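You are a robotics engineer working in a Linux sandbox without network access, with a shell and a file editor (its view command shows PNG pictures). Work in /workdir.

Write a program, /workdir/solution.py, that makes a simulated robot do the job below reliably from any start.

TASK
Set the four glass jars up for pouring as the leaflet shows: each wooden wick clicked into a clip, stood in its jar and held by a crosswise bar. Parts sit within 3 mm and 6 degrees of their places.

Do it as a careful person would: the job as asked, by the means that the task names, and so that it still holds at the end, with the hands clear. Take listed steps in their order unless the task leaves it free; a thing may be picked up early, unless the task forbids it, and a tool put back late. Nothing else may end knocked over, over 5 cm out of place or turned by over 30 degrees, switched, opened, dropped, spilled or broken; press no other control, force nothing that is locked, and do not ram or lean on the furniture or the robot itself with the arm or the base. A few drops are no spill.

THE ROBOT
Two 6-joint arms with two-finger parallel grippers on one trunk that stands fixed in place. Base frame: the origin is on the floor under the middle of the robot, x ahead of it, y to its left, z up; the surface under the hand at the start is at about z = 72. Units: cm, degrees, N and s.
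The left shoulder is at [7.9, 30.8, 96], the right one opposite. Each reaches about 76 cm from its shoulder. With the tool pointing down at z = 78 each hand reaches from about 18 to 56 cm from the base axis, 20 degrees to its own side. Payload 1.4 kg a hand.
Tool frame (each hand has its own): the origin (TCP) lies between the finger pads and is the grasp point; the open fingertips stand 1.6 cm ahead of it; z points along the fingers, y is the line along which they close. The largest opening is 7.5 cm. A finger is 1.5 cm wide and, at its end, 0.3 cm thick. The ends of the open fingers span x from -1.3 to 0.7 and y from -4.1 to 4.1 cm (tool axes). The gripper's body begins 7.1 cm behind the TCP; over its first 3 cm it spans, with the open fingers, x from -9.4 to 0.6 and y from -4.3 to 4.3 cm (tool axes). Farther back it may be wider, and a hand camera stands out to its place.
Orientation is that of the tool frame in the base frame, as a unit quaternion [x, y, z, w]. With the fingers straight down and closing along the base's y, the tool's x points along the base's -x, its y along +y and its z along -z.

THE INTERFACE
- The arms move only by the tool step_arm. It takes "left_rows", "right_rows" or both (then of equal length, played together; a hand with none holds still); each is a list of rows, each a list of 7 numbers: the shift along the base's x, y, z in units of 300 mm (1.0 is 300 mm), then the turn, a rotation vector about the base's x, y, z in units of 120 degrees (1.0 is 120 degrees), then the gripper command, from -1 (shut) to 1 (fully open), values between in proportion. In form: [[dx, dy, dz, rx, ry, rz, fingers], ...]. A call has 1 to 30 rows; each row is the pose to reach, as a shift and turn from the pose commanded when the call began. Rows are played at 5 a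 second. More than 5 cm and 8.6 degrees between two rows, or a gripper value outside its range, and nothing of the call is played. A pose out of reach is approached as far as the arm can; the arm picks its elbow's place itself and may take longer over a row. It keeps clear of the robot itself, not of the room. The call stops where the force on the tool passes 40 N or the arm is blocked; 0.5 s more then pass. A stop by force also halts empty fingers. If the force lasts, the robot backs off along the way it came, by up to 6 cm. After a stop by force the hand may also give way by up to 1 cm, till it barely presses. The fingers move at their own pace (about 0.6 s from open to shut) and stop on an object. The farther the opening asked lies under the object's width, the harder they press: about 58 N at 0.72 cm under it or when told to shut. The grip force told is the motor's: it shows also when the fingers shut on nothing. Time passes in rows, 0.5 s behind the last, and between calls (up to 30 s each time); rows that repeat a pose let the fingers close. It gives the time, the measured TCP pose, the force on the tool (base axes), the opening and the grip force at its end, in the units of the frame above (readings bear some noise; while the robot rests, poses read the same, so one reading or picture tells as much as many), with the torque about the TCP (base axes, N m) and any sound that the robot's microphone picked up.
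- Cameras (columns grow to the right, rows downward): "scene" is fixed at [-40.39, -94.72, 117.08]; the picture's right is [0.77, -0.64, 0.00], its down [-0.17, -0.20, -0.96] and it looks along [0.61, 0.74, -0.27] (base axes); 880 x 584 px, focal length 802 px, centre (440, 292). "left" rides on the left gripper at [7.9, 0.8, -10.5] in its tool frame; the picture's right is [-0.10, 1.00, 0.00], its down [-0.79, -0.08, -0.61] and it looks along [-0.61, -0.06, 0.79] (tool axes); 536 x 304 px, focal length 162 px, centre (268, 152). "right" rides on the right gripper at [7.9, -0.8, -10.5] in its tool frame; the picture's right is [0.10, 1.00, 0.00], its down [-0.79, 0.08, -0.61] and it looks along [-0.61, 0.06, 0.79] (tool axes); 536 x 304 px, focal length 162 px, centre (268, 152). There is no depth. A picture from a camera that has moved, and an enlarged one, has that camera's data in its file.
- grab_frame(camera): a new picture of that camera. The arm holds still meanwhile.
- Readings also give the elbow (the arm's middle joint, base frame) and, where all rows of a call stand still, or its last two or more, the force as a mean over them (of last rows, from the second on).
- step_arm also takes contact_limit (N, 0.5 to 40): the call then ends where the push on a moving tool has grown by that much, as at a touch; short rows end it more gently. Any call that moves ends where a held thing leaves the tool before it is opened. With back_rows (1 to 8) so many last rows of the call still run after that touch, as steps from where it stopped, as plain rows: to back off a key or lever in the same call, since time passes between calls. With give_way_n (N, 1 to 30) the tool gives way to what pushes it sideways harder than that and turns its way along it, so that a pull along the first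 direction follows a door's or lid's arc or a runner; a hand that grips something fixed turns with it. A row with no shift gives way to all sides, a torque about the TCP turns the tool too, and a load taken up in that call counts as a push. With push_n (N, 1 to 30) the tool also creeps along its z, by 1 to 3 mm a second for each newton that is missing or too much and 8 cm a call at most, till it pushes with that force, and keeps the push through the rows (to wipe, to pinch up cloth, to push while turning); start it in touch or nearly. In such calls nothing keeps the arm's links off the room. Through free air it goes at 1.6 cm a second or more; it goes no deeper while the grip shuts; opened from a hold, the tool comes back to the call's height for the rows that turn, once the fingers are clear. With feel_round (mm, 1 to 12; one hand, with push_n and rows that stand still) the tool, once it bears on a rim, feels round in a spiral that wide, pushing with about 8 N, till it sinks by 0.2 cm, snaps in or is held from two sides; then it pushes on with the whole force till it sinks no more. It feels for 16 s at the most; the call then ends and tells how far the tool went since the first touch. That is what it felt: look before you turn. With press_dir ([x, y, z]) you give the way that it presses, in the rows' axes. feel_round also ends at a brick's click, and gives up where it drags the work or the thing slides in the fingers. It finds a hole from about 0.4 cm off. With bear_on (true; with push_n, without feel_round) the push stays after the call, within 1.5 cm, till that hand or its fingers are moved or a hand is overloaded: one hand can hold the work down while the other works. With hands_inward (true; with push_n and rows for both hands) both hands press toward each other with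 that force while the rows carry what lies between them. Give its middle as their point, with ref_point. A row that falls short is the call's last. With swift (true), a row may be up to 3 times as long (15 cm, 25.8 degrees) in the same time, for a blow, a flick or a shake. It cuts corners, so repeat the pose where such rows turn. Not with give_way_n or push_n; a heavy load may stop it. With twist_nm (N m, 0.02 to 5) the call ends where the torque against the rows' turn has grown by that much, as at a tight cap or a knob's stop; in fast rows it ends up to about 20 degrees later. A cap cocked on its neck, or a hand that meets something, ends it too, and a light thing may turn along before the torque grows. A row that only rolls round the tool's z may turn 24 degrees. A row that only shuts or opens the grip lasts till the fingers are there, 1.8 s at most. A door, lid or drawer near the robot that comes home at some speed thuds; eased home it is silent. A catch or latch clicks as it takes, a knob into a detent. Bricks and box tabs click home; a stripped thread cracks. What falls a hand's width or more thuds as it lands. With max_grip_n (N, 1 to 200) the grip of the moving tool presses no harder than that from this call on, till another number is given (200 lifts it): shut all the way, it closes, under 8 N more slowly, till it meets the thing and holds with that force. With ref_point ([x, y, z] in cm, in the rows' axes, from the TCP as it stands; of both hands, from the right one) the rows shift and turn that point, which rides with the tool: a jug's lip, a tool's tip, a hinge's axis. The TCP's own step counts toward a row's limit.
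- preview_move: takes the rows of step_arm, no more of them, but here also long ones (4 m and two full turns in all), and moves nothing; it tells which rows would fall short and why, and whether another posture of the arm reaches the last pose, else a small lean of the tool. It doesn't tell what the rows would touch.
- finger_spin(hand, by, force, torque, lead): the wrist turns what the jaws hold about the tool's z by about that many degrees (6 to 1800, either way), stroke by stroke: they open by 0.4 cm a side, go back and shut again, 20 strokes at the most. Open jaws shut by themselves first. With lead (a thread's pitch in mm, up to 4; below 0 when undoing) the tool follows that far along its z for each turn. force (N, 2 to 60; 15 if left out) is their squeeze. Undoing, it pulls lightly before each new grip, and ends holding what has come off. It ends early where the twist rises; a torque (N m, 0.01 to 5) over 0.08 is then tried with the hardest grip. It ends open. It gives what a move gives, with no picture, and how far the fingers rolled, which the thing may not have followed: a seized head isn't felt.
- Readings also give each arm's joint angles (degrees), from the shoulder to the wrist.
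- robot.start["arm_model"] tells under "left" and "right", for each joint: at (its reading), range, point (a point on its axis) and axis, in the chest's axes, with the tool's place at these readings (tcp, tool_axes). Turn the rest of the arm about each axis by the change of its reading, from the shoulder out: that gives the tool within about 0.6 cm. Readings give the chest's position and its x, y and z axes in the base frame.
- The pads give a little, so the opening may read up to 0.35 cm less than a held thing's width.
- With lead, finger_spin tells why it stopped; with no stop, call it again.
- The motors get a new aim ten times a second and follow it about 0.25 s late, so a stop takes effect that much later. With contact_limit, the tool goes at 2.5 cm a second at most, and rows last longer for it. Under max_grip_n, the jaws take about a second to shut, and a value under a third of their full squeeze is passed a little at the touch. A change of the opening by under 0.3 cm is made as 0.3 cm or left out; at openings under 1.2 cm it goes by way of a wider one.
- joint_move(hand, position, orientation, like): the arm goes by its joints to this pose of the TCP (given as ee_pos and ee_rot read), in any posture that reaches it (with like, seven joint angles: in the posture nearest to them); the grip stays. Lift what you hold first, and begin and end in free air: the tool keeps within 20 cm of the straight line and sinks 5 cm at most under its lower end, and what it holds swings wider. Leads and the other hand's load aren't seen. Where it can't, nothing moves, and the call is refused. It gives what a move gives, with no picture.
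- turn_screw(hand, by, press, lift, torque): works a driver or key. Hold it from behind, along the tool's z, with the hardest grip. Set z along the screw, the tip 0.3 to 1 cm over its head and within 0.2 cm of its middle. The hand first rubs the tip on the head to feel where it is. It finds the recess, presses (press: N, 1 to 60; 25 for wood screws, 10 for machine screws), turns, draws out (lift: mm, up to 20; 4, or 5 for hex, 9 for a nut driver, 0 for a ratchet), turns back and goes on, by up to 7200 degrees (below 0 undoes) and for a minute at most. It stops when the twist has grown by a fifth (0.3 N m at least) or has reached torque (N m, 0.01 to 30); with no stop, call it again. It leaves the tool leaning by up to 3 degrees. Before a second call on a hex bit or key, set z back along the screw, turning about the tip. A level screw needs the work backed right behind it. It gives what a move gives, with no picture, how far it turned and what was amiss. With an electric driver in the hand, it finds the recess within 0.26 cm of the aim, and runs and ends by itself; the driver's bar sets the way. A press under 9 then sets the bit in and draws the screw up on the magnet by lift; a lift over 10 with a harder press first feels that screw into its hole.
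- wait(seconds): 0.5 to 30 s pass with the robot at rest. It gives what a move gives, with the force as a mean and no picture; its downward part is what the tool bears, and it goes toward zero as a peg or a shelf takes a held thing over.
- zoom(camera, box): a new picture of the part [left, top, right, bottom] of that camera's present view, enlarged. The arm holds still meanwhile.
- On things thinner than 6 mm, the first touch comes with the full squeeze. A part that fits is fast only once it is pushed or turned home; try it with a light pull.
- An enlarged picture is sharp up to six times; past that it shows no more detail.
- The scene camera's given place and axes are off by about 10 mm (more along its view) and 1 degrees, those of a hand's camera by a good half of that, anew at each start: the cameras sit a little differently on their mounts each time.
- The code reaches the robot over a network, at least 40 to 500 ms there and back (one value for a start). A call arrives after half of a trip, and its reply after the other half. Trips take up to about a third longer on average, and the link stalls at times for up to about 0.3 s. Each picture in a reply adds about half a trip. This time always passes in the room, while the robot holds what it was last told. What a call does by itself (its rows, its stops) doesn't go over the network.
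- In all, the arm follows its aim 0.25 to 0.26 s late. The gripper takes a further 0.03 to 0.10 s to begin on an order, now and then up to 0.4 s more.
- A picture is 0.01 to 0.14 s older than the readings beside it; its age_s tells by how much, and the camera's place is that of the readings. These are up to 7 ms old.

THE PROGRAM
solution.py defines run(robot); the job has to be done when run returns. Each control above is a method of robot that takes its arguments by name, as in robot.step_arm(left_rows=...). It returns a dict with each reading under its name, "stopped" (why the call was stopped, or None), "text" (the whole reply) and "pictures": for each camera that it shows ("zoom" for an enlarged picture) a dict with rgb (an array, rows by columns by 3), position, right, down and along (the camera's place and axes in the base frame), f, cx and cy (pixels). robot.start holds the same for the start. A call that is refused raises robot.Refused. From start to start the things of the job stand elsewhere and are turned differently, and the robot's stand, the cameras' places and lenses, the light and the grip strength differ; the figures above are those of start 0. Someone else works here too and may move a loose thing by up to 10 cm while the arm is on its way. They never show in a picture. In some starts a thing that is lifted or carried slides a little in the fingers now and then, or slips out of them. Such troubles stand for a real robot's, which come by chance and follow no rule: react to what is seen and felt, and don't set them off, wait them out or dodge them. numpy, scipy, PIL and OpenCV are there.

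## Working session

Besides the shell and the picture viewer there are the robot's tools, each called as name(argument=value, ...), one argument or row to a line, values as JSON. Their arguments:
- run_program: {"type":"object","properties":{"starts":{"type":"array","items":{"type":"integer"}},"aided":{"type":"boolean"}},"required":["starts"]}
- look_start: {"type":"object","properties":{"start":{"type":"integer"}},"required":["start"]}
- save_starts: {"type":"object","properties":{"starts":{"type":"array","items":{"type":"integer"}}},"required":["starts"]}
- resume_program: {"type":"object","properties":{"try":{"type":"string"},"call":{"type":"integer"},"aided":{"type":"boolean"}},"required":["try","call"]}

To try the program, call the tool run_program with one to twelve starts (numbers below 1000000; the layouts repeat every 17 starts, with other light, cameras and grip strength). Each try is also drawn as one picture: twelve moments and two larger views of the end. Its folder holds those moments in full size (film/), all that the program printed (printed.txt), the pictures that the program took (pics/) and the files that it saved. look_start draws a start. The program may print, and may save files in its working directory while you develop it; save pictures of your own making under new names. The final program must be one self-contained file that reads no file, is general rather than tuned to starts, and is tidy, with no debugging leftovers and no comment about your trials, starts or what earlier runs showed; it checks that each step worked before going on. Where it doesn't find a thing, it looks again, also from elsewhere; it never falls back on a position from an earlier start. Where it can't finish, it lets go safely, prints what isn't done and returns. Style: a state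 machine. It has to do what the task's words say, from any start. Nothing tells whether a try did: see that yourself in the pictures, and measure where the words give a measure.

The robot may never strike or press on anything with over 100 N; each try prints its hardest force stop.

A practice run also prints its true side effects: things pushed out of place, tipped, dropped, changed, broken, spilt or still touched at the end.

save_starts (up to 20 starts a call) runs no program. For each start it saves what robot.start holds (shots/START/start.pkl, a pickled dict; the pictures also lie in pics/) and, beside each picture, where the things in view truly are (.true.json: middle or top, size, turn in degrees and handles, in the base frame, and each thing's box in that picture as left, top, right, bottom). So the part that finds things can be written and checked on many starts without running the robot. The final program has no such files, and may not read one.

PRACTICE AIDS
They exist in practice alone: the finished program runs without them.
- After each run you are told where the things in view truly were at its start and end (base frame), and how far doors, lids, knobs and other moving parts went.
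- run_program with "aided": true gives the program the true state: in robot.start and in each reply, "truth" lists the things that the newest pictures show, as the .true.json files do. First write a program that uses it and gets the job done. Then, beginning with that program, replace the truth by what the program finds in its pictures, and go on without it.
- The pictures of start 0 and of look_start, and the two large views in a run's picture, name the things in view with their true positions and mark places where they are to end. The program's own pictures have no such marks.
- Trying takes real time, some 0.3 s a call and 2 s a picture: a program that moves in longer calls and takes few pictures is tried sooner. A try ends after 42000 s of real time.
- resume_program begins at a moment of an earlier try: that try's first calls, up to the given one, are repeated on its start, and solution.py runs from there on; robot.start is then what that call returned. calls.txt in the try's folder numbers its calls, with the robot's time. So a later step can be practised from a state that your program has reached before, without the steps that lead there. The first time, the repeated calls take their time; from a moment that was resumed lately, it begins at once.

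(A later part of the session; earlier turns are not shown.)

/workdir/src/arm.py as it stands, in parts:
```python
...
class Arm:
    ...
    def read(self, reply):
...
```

```bash
cd /workdir && sed -n 1,290p src/job.py
```

```text
class Worker:
    """The moves and looks of which the steps are made, by the hand and for the thing that are now at work."""

    def __init__(self, robot):
        self.left, self.right = self.hands = Hand(robot, "left"), Hand(robot, "right")
        self.scene = Scene()
        self.sight, self.planner = Sight(self.scene), Planner(self.scene, self.hands)
        self.hand, self.thing, self.grasp = self.left, None, None
        self.clue = None    # a point near which something has gone missing

    def park(self, hand):
        place = pose(tool_axes(), (28, 1.08 * hand.shoulder[1], TABLE + 26))
        if apart(hand.place, place) > 8:
            self.cross(hand, place, None)

    def travel(self, goal, opening=None):
        """Go to a pose once the other hand is out of the way."""
        self.park(self.right if self.hand is self.left else self.left)
        self.cross(self.hand, goal, opening)

    def cross(self, hand, goal, opening):
        """Go to a pose over whatever stands between, with room for the arm to sag on its way."""
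        start, points = hand.place, hand_points(max(hand.width, opening or 0))
        sag = 0.4 if hand.load and hand.load.kind is JAR else 1.4
        if hand.load:
            points = np.vstack([points, apply(hand.held, hull_points(hand.load.kind))])
        for height in min(start[2, 3], goal[2, 3]) + np.arange(0, 24, 1.5):
            ways = [raised(end, max(height - end[2, 3], 0)) for end in (start, goal)]
            step = gap(*ways)
            shares = np.linspace(0, 1, 4 + int(apart(*ways) / 1.5 + np.linalg.norm(step[3:]) / 0.15))[1:-1]
            cloud = np.vstack([apply(moved(ways[0], step * share), points) for share in shares])
            if self.scene.clearance(np.vstack([cloud, cloud - sag * Z])) > 1 and cloud[:, 2].min() > TABLE + 3:
                break
        note('travel', hand.side, pz(goal @ pose(DOWN)), 'height', height, 'q', np.degrees(hand.solve(goal)[0]).round())  #D
        goals = [way for way, end in zip(ways, (start, goal)) if way[2, 3] > end[2, 3] + 0.3]
        hand.go(*goals, goal, speed=14 if hand.load else 24, opening=opening)

    def overlook(self, centre, distance=34.0, hands=None):
        """Bring a camera over a point: that of the hand with a load, or else the handiest."""
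        options = []
        for hand in [self.hand] if self.hand.load else hands or self.hands:
            for yaw in (0, hand.bearing(pose(None, centre))):
                for lean in (0, 10, 20, 30):
                    axes = tool_axes(yaw, lean)
                    place = pose(axes, centre - axes @ (distance * unit((-0.25, 0, 1)) + hand.mount[:3, 3]))
                    options.append((hand.strain(place) + lean / 15 + abs(yaw) / 60, hand, place))
        cost, hand, place = min(options, key=lambda option: option[0])
        if math.isinf(cost):
            raise Trouble("no hand can look there")
        self.hand = hand
        self.travel(place, None if hand.load else Arm.FULL)

    def step_aside(self, place):
        """Go beside a pose over the jig, from where a wick's face shows."""
        along = self.scene.jig.place[:3, 0]
        self.travel(pose(None, 5.5 * along * np.sign(along @ (self.hand.shoulder - place[:3, 3])) + 1.5 * Z) @ place)
        self.anchor(self.scene.jig, 2.5)

    def anchor(self, base, half=0.0):
        if not self.sight.anchor(self.hand, base, half):
            raise Astray(base)

    def see(self, thing, half=0.4):
        if not self.sight.find(self.hand, thing, half):
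            self.scene.things.remove(thing)
            self.lose(thing)
            raise Trouble(f"a {thing.kind.name} is not where it was")

    def lose(self, thing):
        thing.pocket, thing.done, self.clue = None, False, np.r_[thing.middle[:2], TABLE]
        self.scene.lost.append(thing)

    def holds(self):
        """Whether the load is still in the hand. The opening tells that of all but a wick."""
        hand = self.hand
        return abs(hand.width - hand.grasp.width) < 0.5 and (self.sight.see_load(hand) or hand.grasp.width > 0.6)

    def see_load(self):
        if not self.holds():
            raise Trouble(f"the {self.thing.kind.name} is not seen in the hand")

    def foot(self):
        return self.hand.held[:3, 3]

    def steer(self, point, target, within, measure, landing=False, rounds=4):
        """Look and trim in turn, till a point of the tool is over the target."""
        for attempt in range(rounds + 1):
            measure()
            error = np.linalg.norm(self.hand.miss(point(), target(), landing))
            note('steer', error, self.hand.miss(point(), target(), landing))  #D
            if error < within * (1 + 0.2 * attempt) or attempt == rounds:
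                return
            self.hand.trim(point(), target(), 0.8 * within, landing)

    def settle(self, seat, within, measure):
        """Land the load on its seat, and again till it stands close enough. False if it does not go down."""
        hand = self.hand
        for attempt in range(5):
            self.steer(self.foot, lambda: seat[:3, 3], 0.7 * within, measure, True, 2)
            hand.land(self.foot(), seat[2, 3])
            measure()
            self.see_load()
            note('landed', deg(gap(seat, hand.carried)), hand.force)  #D
            if hand.carried[2, 3] > seat[2, 3] + 0.5:
                return False
            hand.ground(seat[2, 3])
            note('grounded', gap(seat, hand.carried)[:2])  #D
            if apart(seat, hand.carried) < within * (1 + 0.15 * attempt) or attempt == 4:
                return True
            hand.go(hand.bringing(raised(seat, 0.45)), speed=3, free=False)

    def plug(self, seat, lip, measure):
        """Lower the load onto a seat that guides it from the height of its lip on. False if it does not go down."""
        hand = self.hand
        self.steer(self.foot, lambda: apply(seat, (lip - 0.1) * Z), 0.07, measure, True)
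        hand.land(self.foot(), seat[2, 3] + lip - 0.4, 1.0)
        note('entered', deg(gap(seat, hand.carried)))  #D
        hand.go(hand.bringing(raised(seat, -0.25)), speed=2.5, free=False)
        measure()
        self.see_load()
        note('seated', deg(gap(seat, hand.carried)), hand.force)  #D
        return hand.carried[2, 3] < seat[2, 3] + 0.4

    def take(self):
        """Shut the fingers on the thing, which then lies square between them."""
        hand, thing = self.hand, self.thing
        note('grasp error', deg(gap(thing.place @ self.grasp.tool, hand.place)))  #D
        hand.grasp, hand.held = self.grasp, inverse(hand.place) @ thing.place
        hand.grip(0, 6, max_grip_n=thing.kind.force)
        if abs(hand.width - self.grasp.width) > 0.5:
            raise Trouble(f"the fingers did not shut on the {thing.kind.name}")
        hand.held, hand.load, thing.pocket = hand.squared(), thing, None
        self.scene.things.remove(thing)

    def let_go(self):
        hand, thing, grasp = self.hand, self.thing, self.hand.grasp
        hand.relax()
        hand.grip(min(grasp.opening, max(grasp.width + 1.2, 2.4)), 5)
        thing.place, hand.load = hand.carried, None
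        self.scene.things.append(thing)
        if grasp.release is not None:
            thing.place = thing.place @ inverse(grasp.release)
            hand.go(hand.place @ shift(0, 0, -3), speed=5, free=False)
        hand.go(raised(hand.place, thing.kind.hover), speed=7)

    def press(self):
        """Push the held wick down ever harder. True once it snaps."""
        hand, q = self.hand, self.hand.q
        for force in (8, 12, 16, 20, 24, 28):
            hand.bear(q, self.foot(), [force - 2, force, force])
            if snapped := "snap" in hand.heard:
                break
        note('pressed', force, snapped, hand.force, np.degrees(hand.q - q))  #D
        hand.bear(q, self.foot(), [0.6 * force, 0.3 * force, 0])
        snapped = snapped or "snap" in hand.heard
        hand.relax()
        return snapped

    def recast(self, kind):
        """The held wick has gained a clip, or has left it behind."""
        hand, scene, foot = self.hand, self.scene, self.hand.carried
        if kind is WICK:
            scene.enter(CLIP, upright(*foot[:2, 3], scene.floor(CLIP, foot[:3, 3]), heading(foot)))
        else:
            scene.things = [thing for thing in scene.things if thing.kind is not CLIP or apart(thing.place, foot) > 1.2]
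        self.thing.kind, self.thing.tried = kind, []
        grasp = min(kind.grasps, key=lambda grasp: np.linalg.norm(gap(grasp.tool, hand.grasp.tool)))
        hand.grasp, hand.held = grasp, hand.held @ shift(0, 0, Clip.BASE if kind is WICK else -Clip.BASE)

    def check(self, thing):
        """See whether a thing at a pocket stands as it should, and note that."""
        seat = self.scene.seat(thing.kind, thing.pocket)
        seen = self.sight.find(self.hand, thing, 0.6, 0.46)
        askew = 0 if thing.kind is JAR else wrap(heading(thing.place) - heading(seat), 180)
        level = abs(thing.place[2, 3] - seat[2, 3]) < 0.45 and tilt(thing.place) < 4
        thing.done = seen and level and apart(seat, thing.place) < 0.24 and abs(askew) < 4
        note('RESULT', thing.kind.name, thing.pocket, gap(seat, thing.place)[:3], tilt(thing.place), askew, thing.done)  #D
        return thing.done


class Job(Worker):
    """The state machine. Each state is a method that gives the next state."""
    STEPS = [(JAR, pocket) for pocket in (3, 2, 1, 0)] + [(kind, pocket) for kind in (STALK, BAR) for pocket in range(4)]
    PATIENCE = 16   # so many rounds are given to one step

    def __init__(self, robot):
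        super().__init__(robot)
        self.refused = robot.Refused
        self.kind, self.pocket = self.STEPS[0]
        self.target, self.trouble, self.reviewed = None, None, False
        self.rounds, self.searches = Counter(), Counter()

    def run(self):
        state = self.explore
        while state:
            note('==', state.__name__, DBG.clock)  #D
            try:
                state = state()
            except (Trouble, self.refused) as trouble:
                note('TROUBLE', str(trouble))  #D
                print(trouble)
                self.trouble, state = trouble, self.recover

    @property
    def step(self):
        return self.kind, self.pocket

    def explore(self):
        """Calibrate the cameras; find the jig with the left one and the mat with the right one."""
        scene, places = self.scene, []
        for hand, y, kind, guess in ((self.left, 30, JIG, upright(45, 18, TABLE, -90)),
                                     (self.right, -17, KIT, upright(50, -15, TABLE, 0))):
            calibrated, place = False, None
            for ahead, aside in ((0, 0), (5, -7), (-4, 6), (7, 5), (-4, -8)):
                hand.go(pose(tool_axes(), (33 + ahead, y + aside, TABLE + 28)), speed=24, opening=Arm.FULL)
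                calibrated = calibrated or hand.calibrate()
                place = self.sight.discover(hand, kind, guess, (18, 22)) if calibrated else None
                if place is not None:
                    break
            else:
                print(f"the {kind.name} is not found")
                return self.finish
            places.append(place)
        scene.jig, scene.kit = Thing(JIG, places[0]), Thing(KIT, places[1])
        scene.things += [Thing(WICK, place) for place in scene.homes(WICK)]
        centre = apply(scene.kit.place, Kit.MIDDLE)
        self.overlook(centre, hands=[self.right])
        self.anchor(scene.kit, 3)
        self.sight.tie(self.right, self.left)
        self.sight.scan(self.right, centre, (BAR, CLIP))
        return self.choose

    def choose(self):
        """Take the leaflet's next step that is not done yet, and the easiest thing for it."""
        scene = self.scene
        hopeless = [pocket for (_, pocket), rounds in self.rounds.items() if rounds > self.PATIENCE]
        todo = [step for step in self.STEPS if not scene.seated(*step) and step[1] not in hopeless]
        if not todo:
            return self.finish if self.reviewed else self.review
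        self.kind, self.pocket = todo[0]
        self.rounds[self.step] += 1
        if self.kind is JAR and not self.searches[self.step]:
            return self.search
        amiss = [thing for thing in scene.things if thing.pocket == self.pocket and not thing.done]
        wanted = [scene.loose(kind) for kind in ((STALK, WICK, CLIP) if self.kind is STALK else (self.kind,))]
        for things in [[max(amiss, key=lambda thing: thing.kind.seat)]] if amiss else wanted:
            cost, hand, self.thing, self.grasp = self.planner.fetching(things, self.pocket)
            if hand:
                self.hand = hand
                note('chosen', self.pocket, hand.side, self.thing.kind.name, cost, pz(self.thing.place), 'lean', tilt(self.grasp.tool @ pose(DOWN)))  #D
                return self.pull if scene.racked(self.thing) else self.fetch
        return self.search

    def search(self):
        """Look for things near a clue, or else where such things lie, each time from elsewhere."""
        scene, count = self.scene, self.searches[self.step]
        self.searches[self.step] += 1
        mat, jig = apply(scene.kit.place, Kit.MIDDLE), scene.jig.place[:3, 3] - 4 * X
        tray = apply(scene.jig.place, (-8, 0, 0)) + 22 * Y
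        centres = [tray, tray, jig] if self.kind is JAR else [mat, (mat + jig) / 2, jig]
        centre = centres[count % 3] if self.clue is None else self.clue
        centre, self.clue = centre + turn(Z, 140 * count) @ X * min(count, 4), None
        self.overlook(centre, 36 - 3 * (count % 4))
        self.anchor(scene.base_near(centre), 3)
        loads = [self.hand.load.kind] if self.hand.load else []
        kinds = [JAR] if self.kind is JAR else [kind for kind in (STALK, WICK) if scene.missing(kind) > len(loads)]
        for kind in kinds + [BAR] * (self.kind is BAR):
            self.sight.visit_homes(self.hand, centre, kind)
        self.sight.scan(self.hand, centre, kinds + [BAR, CLIP] * (self.kind is not JAR))
        return self.resume

    def resume(self):
        if self.clue is not None:
            return self.search
        return self.deliver if self.hand.load else self.choose

    def fetch(self):
        """Take a thing that stands free."""
        hand, thing, kind, scene = self.hand, self.thing, self.thing.kind, self.scene
        planned = thing.place

        def hover():
            return raised(thing.place @ self.grasp.tool, kind.hover)

        self.travel(hover(), self.grasp.opening)
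        on_tray = kind is JAR and scene.beside_jig(thing.middle) > 3
        if not on_tray:
            self.sight.anchor(hand, scene.base_near(thing.middle), 2.5)
```

```bash
cd /workdir && sed -n 290,545p src/job.py; cat slit_test.py; cat dev.py
```

```text
            self.sight.anchor(hand, scene.base_near(thing.middle), 2.5)
        self.see(thing, 2.5)
        if on_tray and tilt(thing.place) < 10:
            thing.place = hand.level(thing.place, TABLE + 0.4)
        if np.linalg.norm(gap(planned, thing.place) / np.repeat([2.2, 0.35], 3)) > 1:
            self.clue = np.r_[thing.middle[:2], TABLE]
            return self.resume
        if np.linalg.norm(gap(hand.place, hover()) / np.repeat([0.4, 0.04], 3)) > 1:
            hand.go(hover(), speed=10)
            self.see(thing, 0.8)
        hand.go(thing.place @ self.grasp.tool)
        self.steer(lambda: Z / 2, lambda: apply(thing.place @ self.grasp.tool, Z / 2), 0.15 if kind is STALK else 0.2,
                   lambda: self.see(thing))
        self.take()
        hand.go(raised(hand.place, 2.5), speed=5)
        return self.deliver

    def pull(self):
        """Draw a wick out of the rack, square to its slot."""
        hand, wick, kit = self.hand, self.thing, self.scene.kit
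        goal, point = wick.place @ self.grasp.tool, apply(inverse(self.grasp.tool), 2 * Z)
        self.travel(raised(goal, WICK.hover), self.grasp.opening)
        self.anchor(kit, 2.5)
        hand.go(raised(goal, WICK.hover - 0.6), speed=8)
        self.anchor(kit)
        hand.go(goal)
        self.anchor(kit)
        if np.linalg.norm(gap(hand.place, goal)[3:]) > math.radians(1.0):
            hand.go(goal)
        self.steer(lambda: point, lambda: apply(wick.place, 2 * Z), 0.1, lambda: self.anchor(kit))
        self.take()
        gripped = hand.q
        hand.go(raised(hand.place, 4.5), speed=4, free=False)
        if not self.sight.anchor(hand, kit) or hand.carried[2, 3] < wick.place[2, 3] + 2.8:
            hand.follow(np.linspace(hand.q, gripped, 9)[1:], free=False)
            hand.grip(self.grasp.opening)
            hand.load = None
            self.scene.things.append(wick)
            raise Trouble("the wick did not come out of the rack")
        return self.deliver

    def deliver(self):
        """See what is held and send it on: a wick to a clip, the rest to the pocket or to a spot for the other hand."""
        hand, thing, planner = self.hand, self.thing, self.planner
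        if thing.kind in (WICK, STALK):
            self.sight.see_load(hand)
            kind = STALK if self.sight.clip_on(hand) > (0.42 if thing.kind is STALK else 0.6) else WICK
            if kind is not thing.kind:
                self.recast(kind)
        self.see_load()
        patient = self.rounds[self.step] <= self.PATIENCE
        if thing.kind is WICK:
            return self.click if patient else self.abandon
        direct, self.target = math.inf, None
        ready = thing.kind is self.kind and (thing.kind is not BAR or self.scene.seated(STALK, self.pocket))
        if patient and ready and len(thing.tried) % 3 < 2:
            direct, self.target = planner.seating(hand, thing, hand.hold, self.pocket)
        note('seating', direct)  #D
        if direct < Planner.RELAY + 0.5:
            return self.install
        relay, spot = planner.relaying(hand, thing, hand.hold, self.pocket)
        note('relaying', relay)  #D
        if direct < relay + Planner.RELAY:
            return self.install
        if spot is None:
            raise Trouble(f"there is no place for the {thing.kind.name}")
        self.target = spot
        return self.set_down

    def click(self):
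        """Push the wick into a clip till it snaps."""
        hand, scene = self.hand, self.scene
        cost, place, clip = self.planner.clicking(hand, self.thing, hand.hold, scene.ready_clips() or scene.loose(CLIP))
        if math.isinf(cost):
            self.rounds[self.step] += 1
            return self.search
        clip.place = place

        def over(height):
            return hand.bringing(raised(upright(*clip.place[:3, 3], heading(clip.place)), Clip.BASE + height))

        def offset():
            return apply(inverse(clip.place), hand.carried[:3, 3])

        def along_slit():
            across, aim = clip.place[:2, 1], apply(clip.place, 0.35 * Z)
            return aim + np.r_[across * (across @ hand.miss(self.foot(), aim, True)), 0]

        self.travel(over(3.4))
        self.anchor(scene.base_near(clip.middle), 2.5)
        self.see(clip, 2.5)
        if tilt(clip.place) > 10:
            raise Trouble("the clip does not lie flat")
        self.see_load()
        for attempt in range(6):
            hand.go(over(1.9))
            self.steer(self.foot, lambda: clip.place[:3, 3], 0.12, lambda: self.see(clip))
            hand.go(over(0.85), speed=3, free=False)
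            self.see(clip, 1.0)
            note('funnel', offset())  #D
            if abs(offset()[1]) > 0.2:
                continue
            self.steer(self.foot, along_slit, 0.09, lambda: self.see(clip, 1.0), True, 1)
            hand.land(self.foot(), clip.place[2, 3] + Clip.REST)
            self.see(clip, 1.0)
            along, across, height = offset()
            note('slit', offset())  #D
            if height < 0.6:
                hand.ground(clip.place[2, 3] + Clip.REST)
                note('slit grounded', offset())  #D
                if abs(0.3 * along + 0.7 * offset()[0]) < 0.11 + 0.015 * attempt and abs(across) < 0.15:
                    if not self.press():
                        break
                    self.recast(STALK)
                    hand.go(raised(hand.place, 2.5), speed=5)
                    return self.deliver
        clip.tried.append(hand.grasp)
        raise Trouble("the wick did not click")

    def set_down(self):
        """Stand the load on a free spot."""
        hand, thing, base = self.hand, self.thing, self.scene.base_near(self.target[:3, 3])
        self.travel(hand.bringing(raised(self.target, 2.5)))
        self.anchor(base, 2.5)
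        self.see_load()
        hand.go(hand.bringing(raised(self.target, 0.5)))
        if not self.settle(self.target, 0.7, lambda: self.anchor(base)):
            self.scene.blocked.append(self.target)
            raise Trouble(f"the {thing.kind.name} does not come down on the table")
        self.let_go()
        self.see(thing, 1.2 if hand.grasp.release is None else 3.0)
        thing.tried = []
        return self.choose

    def install(self):
        """Put the load in its place at the pocket."""
        hand, thing, kind, jig, seat = self.hand, self.thing, self.thing.kind, self.scene.jig, self.target

        def over(height):
            return hand.bringing(raised(seat, height))

        def measure():
            self.anchor(jig)

        if kind is BAR:
            stalk = self.scene.at_pocket(STALK, self.pocket)
            self.step_aside(over(kind.entry + 1.5))
            if not self.check(stalk):
                raise Trouble("the wick does not stand ready for its bar")
        self.travel(over(kind.entry + 1.5))
        self.anchor(jig, 2.5)
        self.see_load()
        hand.go(over(kind.entry + 0.6))
        if kind is JAR:
            down = self.plug(seat, kind.entry, measure)
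        elif kind is STALK:
            self.steer(self.foot, lambda: seat[:3, 3], 0.4, measure)
            hand.go(over(0.6))
            down = self.settle(seat, 0.11, measure)
        else:
            self.steer(self.foot, lambda: apply(stalk.place, Stalk.HEIGHT * Z), 0.13, measure)
            hand.go(over(1.0), speed=3, free=False)
            down = self.plug(seat, Bar.SLAB, measure)
        if not down:
            raise Trouble(f"the {kind.name} does not go down to its place")
        thing.pocket = self.pocket
        self.let_go()
        return self.inspect

    def inspect(self):
        """See that the thing sits at its place, and that a bar holds its wick."""
        thing, scene = self.thing, self.scene
        if thing.kind is JAR:
            self.anchor(scene.jig)
        else:
            self.step_aside(self.hand.place)
        if not self.check(thing):
            raise Trouble(f"the {thing.kind.name} does not sit right")
        if thing.kind is BAR and not self.check(scene.at_pocket(STALK, self.pocket)):
            thing.done = False
            raise Trouble("the bar does not hold its wick")
        return self.choose

    def review(self):
        """Look the whole work over once more; what is amiss from two sides is done again."""
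        scene = self.scene
        doubts = [thing for thing in scene.things if thing.done and thing.kind is not JAR]
        for x in (-8.2, 8.2):
            self.overlook(apply(scene.jig.place, (x, 0, 8)), 24)
            self.anchor(scene.jig, 3)
            doubts = [thing for thing in doubts if not self.check(thing)]
            if not doubts:
                break
        for thing in scene.things:
            if thing.kind is BAR and not scene.seated(STALK, thing.pocket):
                thing.done = False
        self.reviewed = not doubts
        return self.choose

    def recover(self):
        """After trouble: see what the hand still holds, and get it clear."""
        hand, trouble = self.hand, self.trouble
        self.rounds[self.step] += 1
        if self.rounds[self.step] > self.PATIENCE + 8 or self.scene.jig is None:
            return self.finish
        if self.thing:
            self.thing.tried.append(self.grasp)
        hand.relax()
        if hand.load and not isinstance(trouble, Slip):
            hand.go(raised(hand.place, 4), speed=4, free=False)
            if self.holds():
                if self.rounds[self.step] > self.PATIENCE + 4:
                    return self.abandon
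                return self.relocate if isinstance(trouble, Astray) else self.resume
        if hand.load:
            hand.load.place = hand.carried
            self.lose(hand.load)
            hand.load = None
        hand.grip(min(max(hand.opening, hand.width + 1.2, 2.4), Arm.FULL))
        hand.go(raised(hand.place, max(TABLE + 15 - hand.place[2, 3], 1)), speed=7)
        return self.relocate if isinstance(trouble, Astray) else self.resume

    def relocate(self):
        """Look for the jig or the mat from farther off; it may have been moved."""
        base, count = self.trouble.base, self.rounds[self.step]
        centre = apply(base.place, Kit.MIDDLE if base.kind is KIT else (0, 0, 0))
        self.overlook(centre + turn(Z, 140 * count) @ X * 4)
        if not self.sight.anchor(self.hand, base, 3):
            place = self.sight.discover(self.hand, base.kind, base.place, (12, 12))
            if place is None:
                raise Astray(base)
            self.scene.move_base(base, place)
        return self.resume

    def abandon(self):
        """Lower the load onto what lies under it and let go."""
        hand, foot = self.hand, self.hand.carried[:3, 3]
        hand.go(raised(hand.place, self.scene.floor(self.thing.kind, foot) - foot[2]), speed=4, free=False)
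        self.let_go()
        return self.choose

    def finish(self):
        """Get the hands clear and tell what is not done."""
        for hand in self.hands if self.scene.jig else ():
            with suppress(Trouble, self.refused):
                self.park(hand)
        undone = [f"{kind.name} at pocket {pocket + 1}" for kind, pocket in self.STEPS if not self.scene.seated(kind, pocket)]
        print("not done: " + ", ".join(undone) if undone else "all four jars are set up")


def run(robot):
    robot = Spy(robot)  #D
    Job(robot).run()
import sys,glob,re
from dev import *
rows=[]; ims=[]
for d in sorted(glob.glob('runs/02[34]_*')):
    L=open(d+'/dbg.txt').read().split('\n'); V=None
    for i,l in enumerate(L):
        if ' pressed ' not in l: continue
        V=V or views(d[5:])
        n=int(l.split()[0][1:]); ok=l.split()[4]
        g=[x for x in L[i-4:i] if 'grounded' in x][-1].split('grounded')[1]
        v,name,it=V[n]; clip=it[0][1]
        side=np.sign(apply(inverse(clip),v.eye[:3,3])[0])
        # near long edge of the wick as hidden mask tells: profile along the slit on the level of the rest
        xs=np.arange(0.2,1.05,0.01)
        best_=None
        prof=[]
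        for y in np.arange(-0.12,0.121,0.02):
            px=v.project(apply(clip,np.c_[side*xs,y+0*xs,Clip.REST+0*xs]))
            t=sample(v.soft(0.8),px); prof.append(t[:,0]-t[:,2])
        prof=np.array(prof); p=prof[4:9].mean(0)
        drop=np.convolve(p,np.r_[-np.ones(5),0,np.ones(5)]/5,'same'); drop[:6]=drop[-6:]=0
        k=drop.argmax()
        hid=sample(v.hidden.astype(np.float32),v.project(apply(clip,np.c_[side*xs,0*xs,Clip.REST+0*xs])))
        print(d[5:],n,ok,g,'side',side,'direct %.2f'%(side*(xs[k]-0.65)),'drop %.2f'%drop[k],'hidden end %.2f'%(side*(xs[(hid>0.5).sum()-1]-0.65)))
        c=v.project(apply(clip,(side*0.65,0,0.2))).astype(int); im=v.rgb[:,:,::-1].copy()
        im=cv2.resize(cv2.getRectSubPix(im,(60,60),tuple(map(float,c))),None,fx=3,fy=3,interpolation=cv2.INTER_CUBIC)
        u=(v.project(apply(clip,(side*xs[k],0,0.2)))-c+30)*3; cv2.line(im,(int(u[0])-25,int(u[1])),(int(u[0])-12,int(u[1])),(0,255,0))
        cv2.putText(im,'%s %s %.2f'%(d[14:],ok[0],side*(xs[k]-0.65)),(2,14),0,.45,(0,255,255) if ok=='True' else (0,0,255)); ims.append(im)
tile(ims,9)
import pickle,json,glob,os,sys
def load(*parts):
    for p in parts: exec(compile(open(f'/workdir/src/{p}.py').read(),p,'exec'),globals())
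load('geo','arm','view','shape')
np.set_printoptions(precision=2,suppress=True,linewidth=200)
def pic(path):
    p=json.load(open(path+'.json')); p['rgb']=cv2.imread(path+'.png')[:,:,::-1].copy(); return p
def draw(view,shape,place,im=None,k=2,col=(0,255,0)):
    if im is None: im=cv2.resize(view.rgb[:,:,::-1],None,fx=k,fy=k,interpolation=cv2.INTER_CUBIC)
    _,px,_=traces(view,shape,place)
    for u in px: cv2.circle(im,tuple(int(round(x*16)) for x in (u+.5)*k-.5),14,col,-1,cv2.LINE_AA,4)
    return im
def tile(ims,cols,name='m'):
    h=max(i.shape[0] for i in ims);w=max(i.shape[1] for i in ims)
    ims=[np.pad(i,((0,h-i.shape[0]),(0,w-i.shape[1]),(0,0))) for i in ims]
    while len(ims)%cols: ims.append(np.zeros_like(ims[0]))
    cv2.imwrite(f'/workdir/v/{name}.jpg',np.vstack([np.hstack(ims[i:i+cols]) for i in range(0,len(ims),cols)]),[1,92])
def deg(g): return np.r_[g[:3],np.degrees(g[3:])]
def shapefit(make,p0,items,spread=(2,2,2,5,5,5),rounds=5,reach=3,sp=None):
    """items: list of [views,place]; joint fit of shape parameters and places"""
    from scipy.optimize import least_squares
    p=np.array(p0,float)
    for it in range(rounds):
        sh=make(p); obs=[]
        for i,(views,pl) in enumerate(items):
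            pl=items[i][1]=track(views,sh,pl,spread,(reach,2)).place
            for v in views:
                pts,px,n=traces(v,sh,pl)
                idx=np.array([np.abs(sh.points-q).sum(1).argmin() for q in pts])
                off,st=edges_near(v,px,n,reach,0.8)
                w=(st/(st+.03))**2*np.exp(-.5*(off/(reach*.5))**2); b=w.argmax(1); a=np.arange(len(b))
                obs.append((i,v,idx,px+n*off[a,b][:,None],n,np.sqrt(w[a,b])))
        def res(x):
            s=make(x[:len(p)]).points
            if len(s)!=len(sh.points): raise Exception('count')
            return np.concatenate([np.sum((v.project(apply(moved(items[i][1],x[len(p)+6*i:][:6]),s[idx]))-u)*n,1)*w for i,v,idx,u,n,w in obs]+[(x[:len(p)]-p0)*(sp if sp is not None else 3)]+[x[len(p):]*.5])
        o=least_squares(res,np.r_[p,np.zeros(6*len(items))],loss='soft_l1',f_scale=.4,max_nfev=8)
        p=o.x[:len(p)]
        for i in range(len(items)): items[i][1]=moved(items[i][1],o.x[len(p)+6*i:][:6])
    print('rms',np.std(o.fun).round(2),'p',np.round(p,3).tolist())
    return p
load('models','hand','scene')
def note(*a): pass
def show(*a,**k): pass
def unpack(d):
    v=View(dict(rgb=d['rgb'],right=X,down=Y,along=Z,position=(0,0,0),f=d['f'],cx=d['centre'][0]+.5,cy=d['centre'][1]+.5)); v.eye=d['eye'].copy(); v.hidden=d['hidden'].copy(); return v
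def bgr(v,mask=True,k=1):
    im=v.rgb[:,:,::-1].copy()
    if mask: cv2.drawContours(im,cv2.findContours(v.hidden,cv2.RETR_LIST,cv2.CHAIN_APPROX_NONE)[0],-1,(255,0,255),1)
    return im if k==1 else cv2.resize(im,None,fx=k,fy=k,interpolation=cv2.INTER_CUBIC)
def views(run):
    out={}
    with open(sorted(glob.glob(f"/workdir/runs/{run}*"))[0]+'/views.pkl','rb') as f:
        while True:
            try: n,name,d,items=pickle.load(f)
            except EOFError: return out
            d['rgb']=cv2.imdecode(d['rgb'],1); d['hidden']=cv2.imdecode(d['hidden'],0); out[n]=(unpack(d),name,items)
```

```bash
cd /workdir && grep -h REPLY runs/02[345]_*/dbg.txt | sed 's/^\[[0-9]* c[0-9]*\] //' | sed 's/[0-9][0-9.]*/N/g' | sort | uniq -c | sort -rn | cut -c1-420 | head -30; cat src/t_body.py | head -40
```

```text
     41 REPLY step_arm None ['heard: snap'] ["right joints allow a turn about the tool's z of", 'heard']
     25 REPLY step_arm None ["left hand out of reach, approached as far as the arm can: row N (row N: the arm would meet the robot's body; short by N cm and N degrees)"] ['left hand out of reach, approached as far as the arm can', "left joints allow a turn about the tool's z of"]
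     12 REPLY step_arm None ['left hand out of reach, approached as far as the arm can: row N (row N: joint N at its end (N is at the shoulder); short by N cm and N degrees)'] ['left hand out of reach, approached as far as the arm can', "left joints allow a turn about the tool's z of"]
      4 REPLY step_arm None ['heard: snap'] ["left joints allow a turn about the tool's z of", 'heard']
      3 REPLY step_arm None ['left hand out of reach, approached as far as the arm can: row N (row N: the arm would meet the other arm; short by N cm and N degrees)'] ['left hand out of reach, approached as far as the arm can', "left joints allow a turn about the tool's z of"]
      2 REPLY step_arm stopped in row N (left hand): the held thing left the tool; the commanded pose is now the measured one ['stopped in row N (left hand): the held thing left the tool; the commanded pose is now the measured one'] ["left joints allow a turn about the tool's z of"]
      1 REPLY step_arm None ['right hand out of reach, approached as far as the arm can: row N (row N: the arm would meet the other arm; short by N cm and N degrees)'] ['right hand out of reach, approached as far as the arm can', "right joints allow a turn about the tool's z of"]

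def run(robot):
    import re
    spy=robot
    h=Hand(robot,'right'); l=Hand(robot,'left')
    h.go(pose(tool_axes(0,10),(36,-25,92)),speed=20)
    def rows(hand,goals):
        o=hand.chain.forward(hand.aim_q)
        return [np.r_[gap(o,g)/np.repeat([30,math.radians(120)],3),1].tolist() for g in goals]
    first=True
    for y,yaw in ((-15,0),(-5,0),(12,0),(-15,60),(-5,90)):
      for lean in (0,20,35,50):
        for z in (74,82,90):
            goals=[pose(tool_axes(yaw,lean),(x,y,z)) for x in np.arange(42,13,-1.0)]
            r=robot.preview_move(right_rows=rows(h,goals))
            if first: note(r['text']); first=False
            m=re.search(r'row (\d+): ([^;]*)',r['text'])
            note('y',y,'yaw',yaw,'lean',lean,'z',z,(43-int(m[1]),m[2]) if m else r['text'][:150])
    # joint_move as resync
    for k in range(4):
        goal=pose(tool_axes(10*k,10),(38,-25+4*k,88))
        h.go(goal,speed=12)
        q0=h.q.copy(); aim=h.chain.forward(h.aim_q)
        like=np.zeros(7); like[Chain.USED]=np.degrees(h.q)
        r=robot.joint_move(hand='right',position=aim[:3,3].tolist(),orientation=Rotation.from_matrix(aim[:3,:3]).as_quat().tolist(),like=like.tolist())
        h.read(r); note('joint_move',r['clock'],np.degrees(h.q-q0),np.degrees(h.q-h.aim_q),[l for l in r['text'].split('\n') if not l.startswith(('left','right','chest'))])
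        h.go(raised(goal,3),speed=8,free=False); h.go(raised(goal,0),speed=8,free=False)
    # provoke a shortfall and resync
    try: h.go(pose(tool_axes(0,30),(24,-10,76)),speed=10,free=False)
    except Trouble as t: note(t)
    h.aim_q=h.q+h.lead(0); aim=h.chain.forward(h.aim_q); q0=h.q.copy()
    like=np.zeros(7); like[Chain.USED]=np.degrees(h.q)
    try:
        r=robot.joint_move(hand='right',position=aim[:3,3].tolist(),orientation=Rotation.from_matrix(aim[:3,:3]).as_quat().tolist(),like=like.tolist())
        h.read(r); note('joint_move',r['clock'],np.degrees(h.q-q0),[l for l in r['text'].split('\n') if not l.startswith(('left','right','chest'))])
    except robot.Refused as t: note('refused',t)
    for k in range(3):
        goal=pose(tool_axes(10*k,10),(38,-25+4*k,88)); h.go(goal,speed=12,free=False)
```

```bash
cd /workdir; cat ed.py; cat st.py; cat plan_test.py
```

```text
def sub(path, old, new, count=1):
    path='/workdir/src/'+path+'.py'
    s=open(path).read()
    assert old in s, (path, old)
    open(path,'w').write(s.replace(old,new,count))
import sys,glob,re,numpy as np
# st.py run : score statistics and troubles
S={}
for d in sorted(sum([glob.glob(f'/workdir/runs/{r}*') for r in sys.argv[1:]],[])):
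    try: L=open(d+'/dbg.txt').read().split('\n')
    except FileNotFoundError: continue
    state=''; tr=[]; n={}
    for i,l in enumerate(L):
        w=l.split()
        if len(w)<3: continue
        if w[2]=='==': state=w[3]; n[state]=n.get(state,0)+1
        if w[2]=='TROUBLE': tr.append(f'{i+1}{w[0]}] {state}: '+' '.join(w[3:])[:70])
        m=re.match(r'\[(\d+) c\d+\] (find|load|clip on|anchor \w+|scan|discover|calibrate) ([a-z ]+) ([\d.]+)',l)
        if m: S.setdefault((m[2].split()[0],m[3],state if m[2]=='find' else ''),[]).append((float(m[4]),d.split('start')[1]+':'+m[1]))
    print(d[14:],'search',n.get('search'),'set_down',n.get('set_down'),'calls',L[-2].split()[1]); [print('    ',t) for t in tr]
for k,v in sorted(S.items()):
    v.sort(); print(' '.join(k).ljust(32),len(v),'med %.2f'%v[len(v)//2][0],' '.join('%.2f@%s'%x for x in v[:5]))
import sys,time
from dev import *
from lay import layout
class Rb: pass
def world(st):
    l=layout(st); r=Rb(); r.start=pickle.load(open(f'shots/{st}/start.pkl','rb'))
    hands=[Hand(r,'left'),Hand(r,'right')]; sc=Scene()
    sc.kit=Thing(KIT,upright(*l['kit'],72,0)); j=l['jig']; sc.jig=Thing(JIG,upright(*j['centre'][:2],72,wrap(j['yaw']+90,180)-90))
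    for t in l['jars']: sc.things.append(Thing(JAR,upright(*t['centre'][:2],72.4,0)))
    for y in Kit.SLOTS: sc.things.append(Thing(WICK,sc.kit.place@shift(0,y,MAT)))
    for k,n in ((CLIP,'clips'),(BAR,'bars')):
        for t in l[n]:
            p=upright(*t['centre'][:2],sc.ground(np.array(t['centre'])),t['yaw'])
            if t['tilt']>60: p=p@BAR.falls[0]
            elif t['tilt']>15: p=min((upright(*t['centre'][:2],72.4,t['yaw']+a)@s for s in k.slants for a in (0,180)),key=lambda p:sc.inset(apply(p,Z)))
            elif t['tilt']>3: p[2,3]=72.4
            if t['tilt']>3 and t['tilt']<=15 and k is BAR: p[2,3]=72.75
            sc.things.append(Thing(k,p))
    return sc,hands
def lean(p): return round(tilt(p@pose(DOWN)))
if __name__=='__main__':
  for st in [int(a) for a in sys.argv[1:]] or range(17):
    sc,hands=world(st); P=Planner(sc,hands); out=[]; t0=time.time()
    for kind,order in ((JAR,(3,2,1,0)),(STALK,(0,1,2,3)),(BAR,(0,1,2,3))):
        for k in order:
            for rep in range(4):
                things=sc.loose(kind) or sc.loose(WICK)
                c,h,th,g=P.fetching(things,k)
                if h is None:
                    c,h,th,g=P.fetching(sc.loose(CLIP),k)
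                    if h is None: out.append('FAIL'); break
                    sc.things.remove(th); c2,p=P.relaying(h,th,g,k); sc.things.append(th); th.place=p; out.append('TIDY%.1f/%.1f'%(c,c2)); continue
                s='%s%s%d:%.1f'%(h.side[0].upper(),th.kind.name[0],lean(th.place@g.tool),[x for x,y in P.grasps(h,th) if y is g][0])
                sc.things.remove(th)
                if th.kind is WICK:
                    c2,p,clip=P.clicking(h,th,g,sc.ready_clips()); sc.things.remove(clip); th.kind=STALK; s+='c%.1f'%c2
                c3,p=P.seating(h,th,g,k)
                c4,p4=(9,None) if c3<3.5 else P.relaying(h,th,g,k)
                sc.things.append(th)
                if c3<c4+3: th.place=p; th.done=True; th.pocket=k; out.append(s+'>%.1f'%c3); break
                p=p4
                if p is None: out.append(s+' NOSPOT'); break
                if g.release is not None: s+='ROLL q%s'%np.degrees(h.solve(p@g.tool)[0]).round(); p=p@inverse(g.release)
                th.place=p; loc=inverse(sc.kit.place)@p; out.append(s+'~%.1f(%d,%d,%d)'%(c4,loc[0,3],loc[1,3],wrap(heading(loc),180)))
            else: out.append('LOOP')
        out.append('\n    ')
    print(st,'%.0fs'%(time.time()-t0),' '.join(out).rstrip())
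```

```bash
cd /workdir && python3 slit_test.py | cut -c1-150; python3 - <<'E'
import glob,re,numpy as np
S={}
for d in sorted(glob.glob('runs/02[34]_*')):
    L=open(d+'/dbg.txt').read().split('\n'); st=''
    for i,l in enumerate(L):
        w=l.split()
        if len(w)<3: continue
        if w[2]=='==': st=w[3]
        if w[2]=='steer':
            nxt=L[i+1].split()
            if len(nxt)>2 and nxt[2] not in('trim','REPLY','anchor','find'): S.setdefault(st,[]).append((float(w[3]),d[14:]))
for k,v in S.items(): v.sort(); print(k,len(v),v[len(v)//2][0],v[-8:])
E
```

```text
023_start0 108 True  0.0 0.02 side -1.0 direct -0.00 drop 0.41 hidden end -0.13
023_start0 152 True  0.04 0.02 side -1.0 direct -0.00 drop 0.36 hidden end -0.17
023_start0 199 True  0.01 0.0 side -1.0 direct -0.00 drop 0.34 hidden end -0.12
023_start0 239 True  0.01 0.0 side -1.0 direct -0.00 drop 0.35 hidden end -0.13
023_start1 103 True  0.06 0.02 side -1.0 direct 0.08 drop 0.24 hidden end -0.07
023_start1 151 True  0.02 0.02 side -1.0 direct 0.02 drop 0.29 hidden end -0.14
023_start1 196 True  0.06 0.02 side -1.0 direct 0.08 drop 0.30 hidden end -0.07
023_start1 230 True  0.06 0.01 side -1.0 direct 0.03 drop 0.31 hidden end -0.08
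023_start10 111 True  0.08 0.02 side -1.0 direct 0.02 drop 0.30 hidden end -0.06
023_start10 175 True  0.11 0.01 side -1.0 direct 0.02 drop 0.22 hidden end -0.04
023_start10 217 True  0.03 0.01 side -1.0 direct 0.03 drop 0.27 hidden end -0.11
023_start10 297 True  0.09 0.01 side -1.0 direct 0.01 drop 0.20 hidden end -0.24
023_start7 114 False  0.06 0.03 side -1.0 direct 0.30 drop 0.19 hidden end -0.08
023_start7 162 True  0.01 0.02 side -1.0 direct 0.02 drop 0.27 hidden end -0.14
023_start7 204 True  0.01 0.02 side -1.0 direct 0.01 drop 0.26 hidden end -0.14
023_start7 245 True  0.02 0.0 side -1.0 direct 0.03 drop 0.31 hidden end -0.12
024_start36 112 True  [ 0.01 -0.    0.2 ] side -1.0 direct 0.02 drop 0.33 hidden end -0.14
024_start36 165 True  [ 0.13 -0.    0.2 ] side -1.0 direct 0.07 drop 0.23 hidden end -0.03
024_start36 193 True  [0.03 0.01 0.2 ] side -1.0 direct 0.02 drop 0.25 hidden end -0.10
024_start36 235 True  [0.08 0.02 0.2 ] side -1.0 direct 0.06 drop 0.29 hidden end -0.06
024_start37 106 False  [-0.1   0.04  0.2 ] side -1.0 direct -0.07 drop 0.17 hidden end -0.23
024_start37 131 True  [-0.02 -0.03  0.2 ] side -1.0 direct 0.02 drop 0.30 hidden end -0.15
024_start37 316 False  [-0.08  0.03  0.2 ] side -1.0 direct -0.23 drop 0.25 hidden end -0.21
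024_start37 345 False  [-0.06  0.03  0.2 ] side -1.0 direct -0.25 drop 0.24 hidden end -0.20
024_start37 363 False  [-0.07  0.04  0.2 ] side -1.0 direct -0.20 drop 0.23 hidden end -0.21
024_start37 397 True  [0.18 0.01 0.2 ] side -1.0 direct 0.02 drop 0.31 hidden end 0.04
024_start37 443 True  [ 0.  -0.   0.2] side -1.0 direct -0.00 drop 0.30 hidden end -0.14
024_start38 221 True  [-0.03 -0.03  0.2 ] side -1.0 direct 0.02 drop 0.30 hidden end -0.17
024_start38 281 True  [ 0.06 -0.01  0.2 ] side -1.0 direct 0.04 drop 0.23 hidden end -0.09
024_start38 319 True  [-0.1   0.04  0.2 ] side -1.0 direct -0.19 drop 0.22 hidden end -0.24
024_start39 106 True  [-0.01  0.01  0.2 ] side -1.0 direct 0.02 drop 0.36 hidden end -0.13
024_start39 139 True  [ 0.   -0.01  0.2 ] side -1.0 direct 0.03 drop 0.26 hidden end -0.14
024_start39 174 False  [ 0.02 -0.01  0.2 ] side -1.0 direct 0.01 drop 0.39 hidden end -0.13
024_start39 192 True  [-0.01  0.02  0.2 ] side -1.0 direct 0.01 drop 0.29 hidden end -0.15
024_start39 237 True  [ 0.03 -0.01  0.2 ] side -1.0 direct 0.05 drop 0.33 hidden end -0.11
024_start40 111 True  [ 0.01 -0.    0.2 ] side -1.0 direct 0.02 drop 0.32 hidden end -0.16
024_start40 240 True  [0.03 0.01 0.2 ] side -1.0 direct 0.02 drop 0.20 hidden end -0.11
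024_start40 395 True  [-0.01  0.02  0.2 ] side -1.0 direct 0.05 drop 0.18 hidden end -0.15
024_start42 105 True  [ 0.01 -0.    0.2 ] side -1.0 direct 0.03 drop 0.31 hidden end -0.13
024_start42 149 True  [ 0.02 -0.01  0.2 ] side -1.0 direct 0.03 drop 0.22 hidden end -0.11
024_start42 198 True  [0.07 0.03 0.2 ] side -1.0 direct 0.05 drop 0.08 hidden end -0.08
024_start43 206 True  [0.01 0.02 0.2 ] side -1.0 direct 0.05 drop 0.23 hidden end -0.13
024_start43 246 True  [-0.02 -0.01  0.2 ] side -1.0 direct 0.03 drop 0.25 hidden end -0.17
024_start43 295 True  [ 0.   -0.02  0.2 ] side -1.0 direct -0.00 drop 0.29 hidden end -0.13
024_start45 110 True  [0.07 0.   0.2 ] side -1.0 direct 0.02 drop 0.28 hidden end -0.07
024_start45 154 True  [-0.01 -0.03  0.2 ] side -1.0 direct 0.01 drop 0.23 hidden end -0.14
024_start45 227 True  [0.1  0.01 0.2 ] side -1.0 direct 0.09 drop 0.09 hidden end -0.08
024_start45 263 True  [-0.01 -0.02  0.2 ] side -1.0 direct 0.01 drop 0.24 hidden end -0.14
fetch 152 0.1 [(0.19, '42'), (0.2, '40'), (0.2, '42'), (0.2, '43'), (0.21, '37'), (0.22, '38'), (0.23, '37'), (0.7, '37')]
install 205 0.08 [(0.31, '40'), (0.37, '43'), (0.38, '37'), (0.63, '37'), (0.71, '37'), (0.84, '37'), (1.76, '39'), (1.94, '39')]
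pull 45 0.07 [(0.1, '37'), (0.1, '37'), (0.1, '39'), (0.1, '40'), (0.1, '42'), (0.11, '42'), (0.11, '7'), (0.12, '0')]
click 193 0.06 [(0.16, '43'), (0.18, '43'), (0.19, '37'), (0.2, '37'), (0.23, '42'), (0.23, '45'), (0.25, '37'), (0.36, '10')]
```

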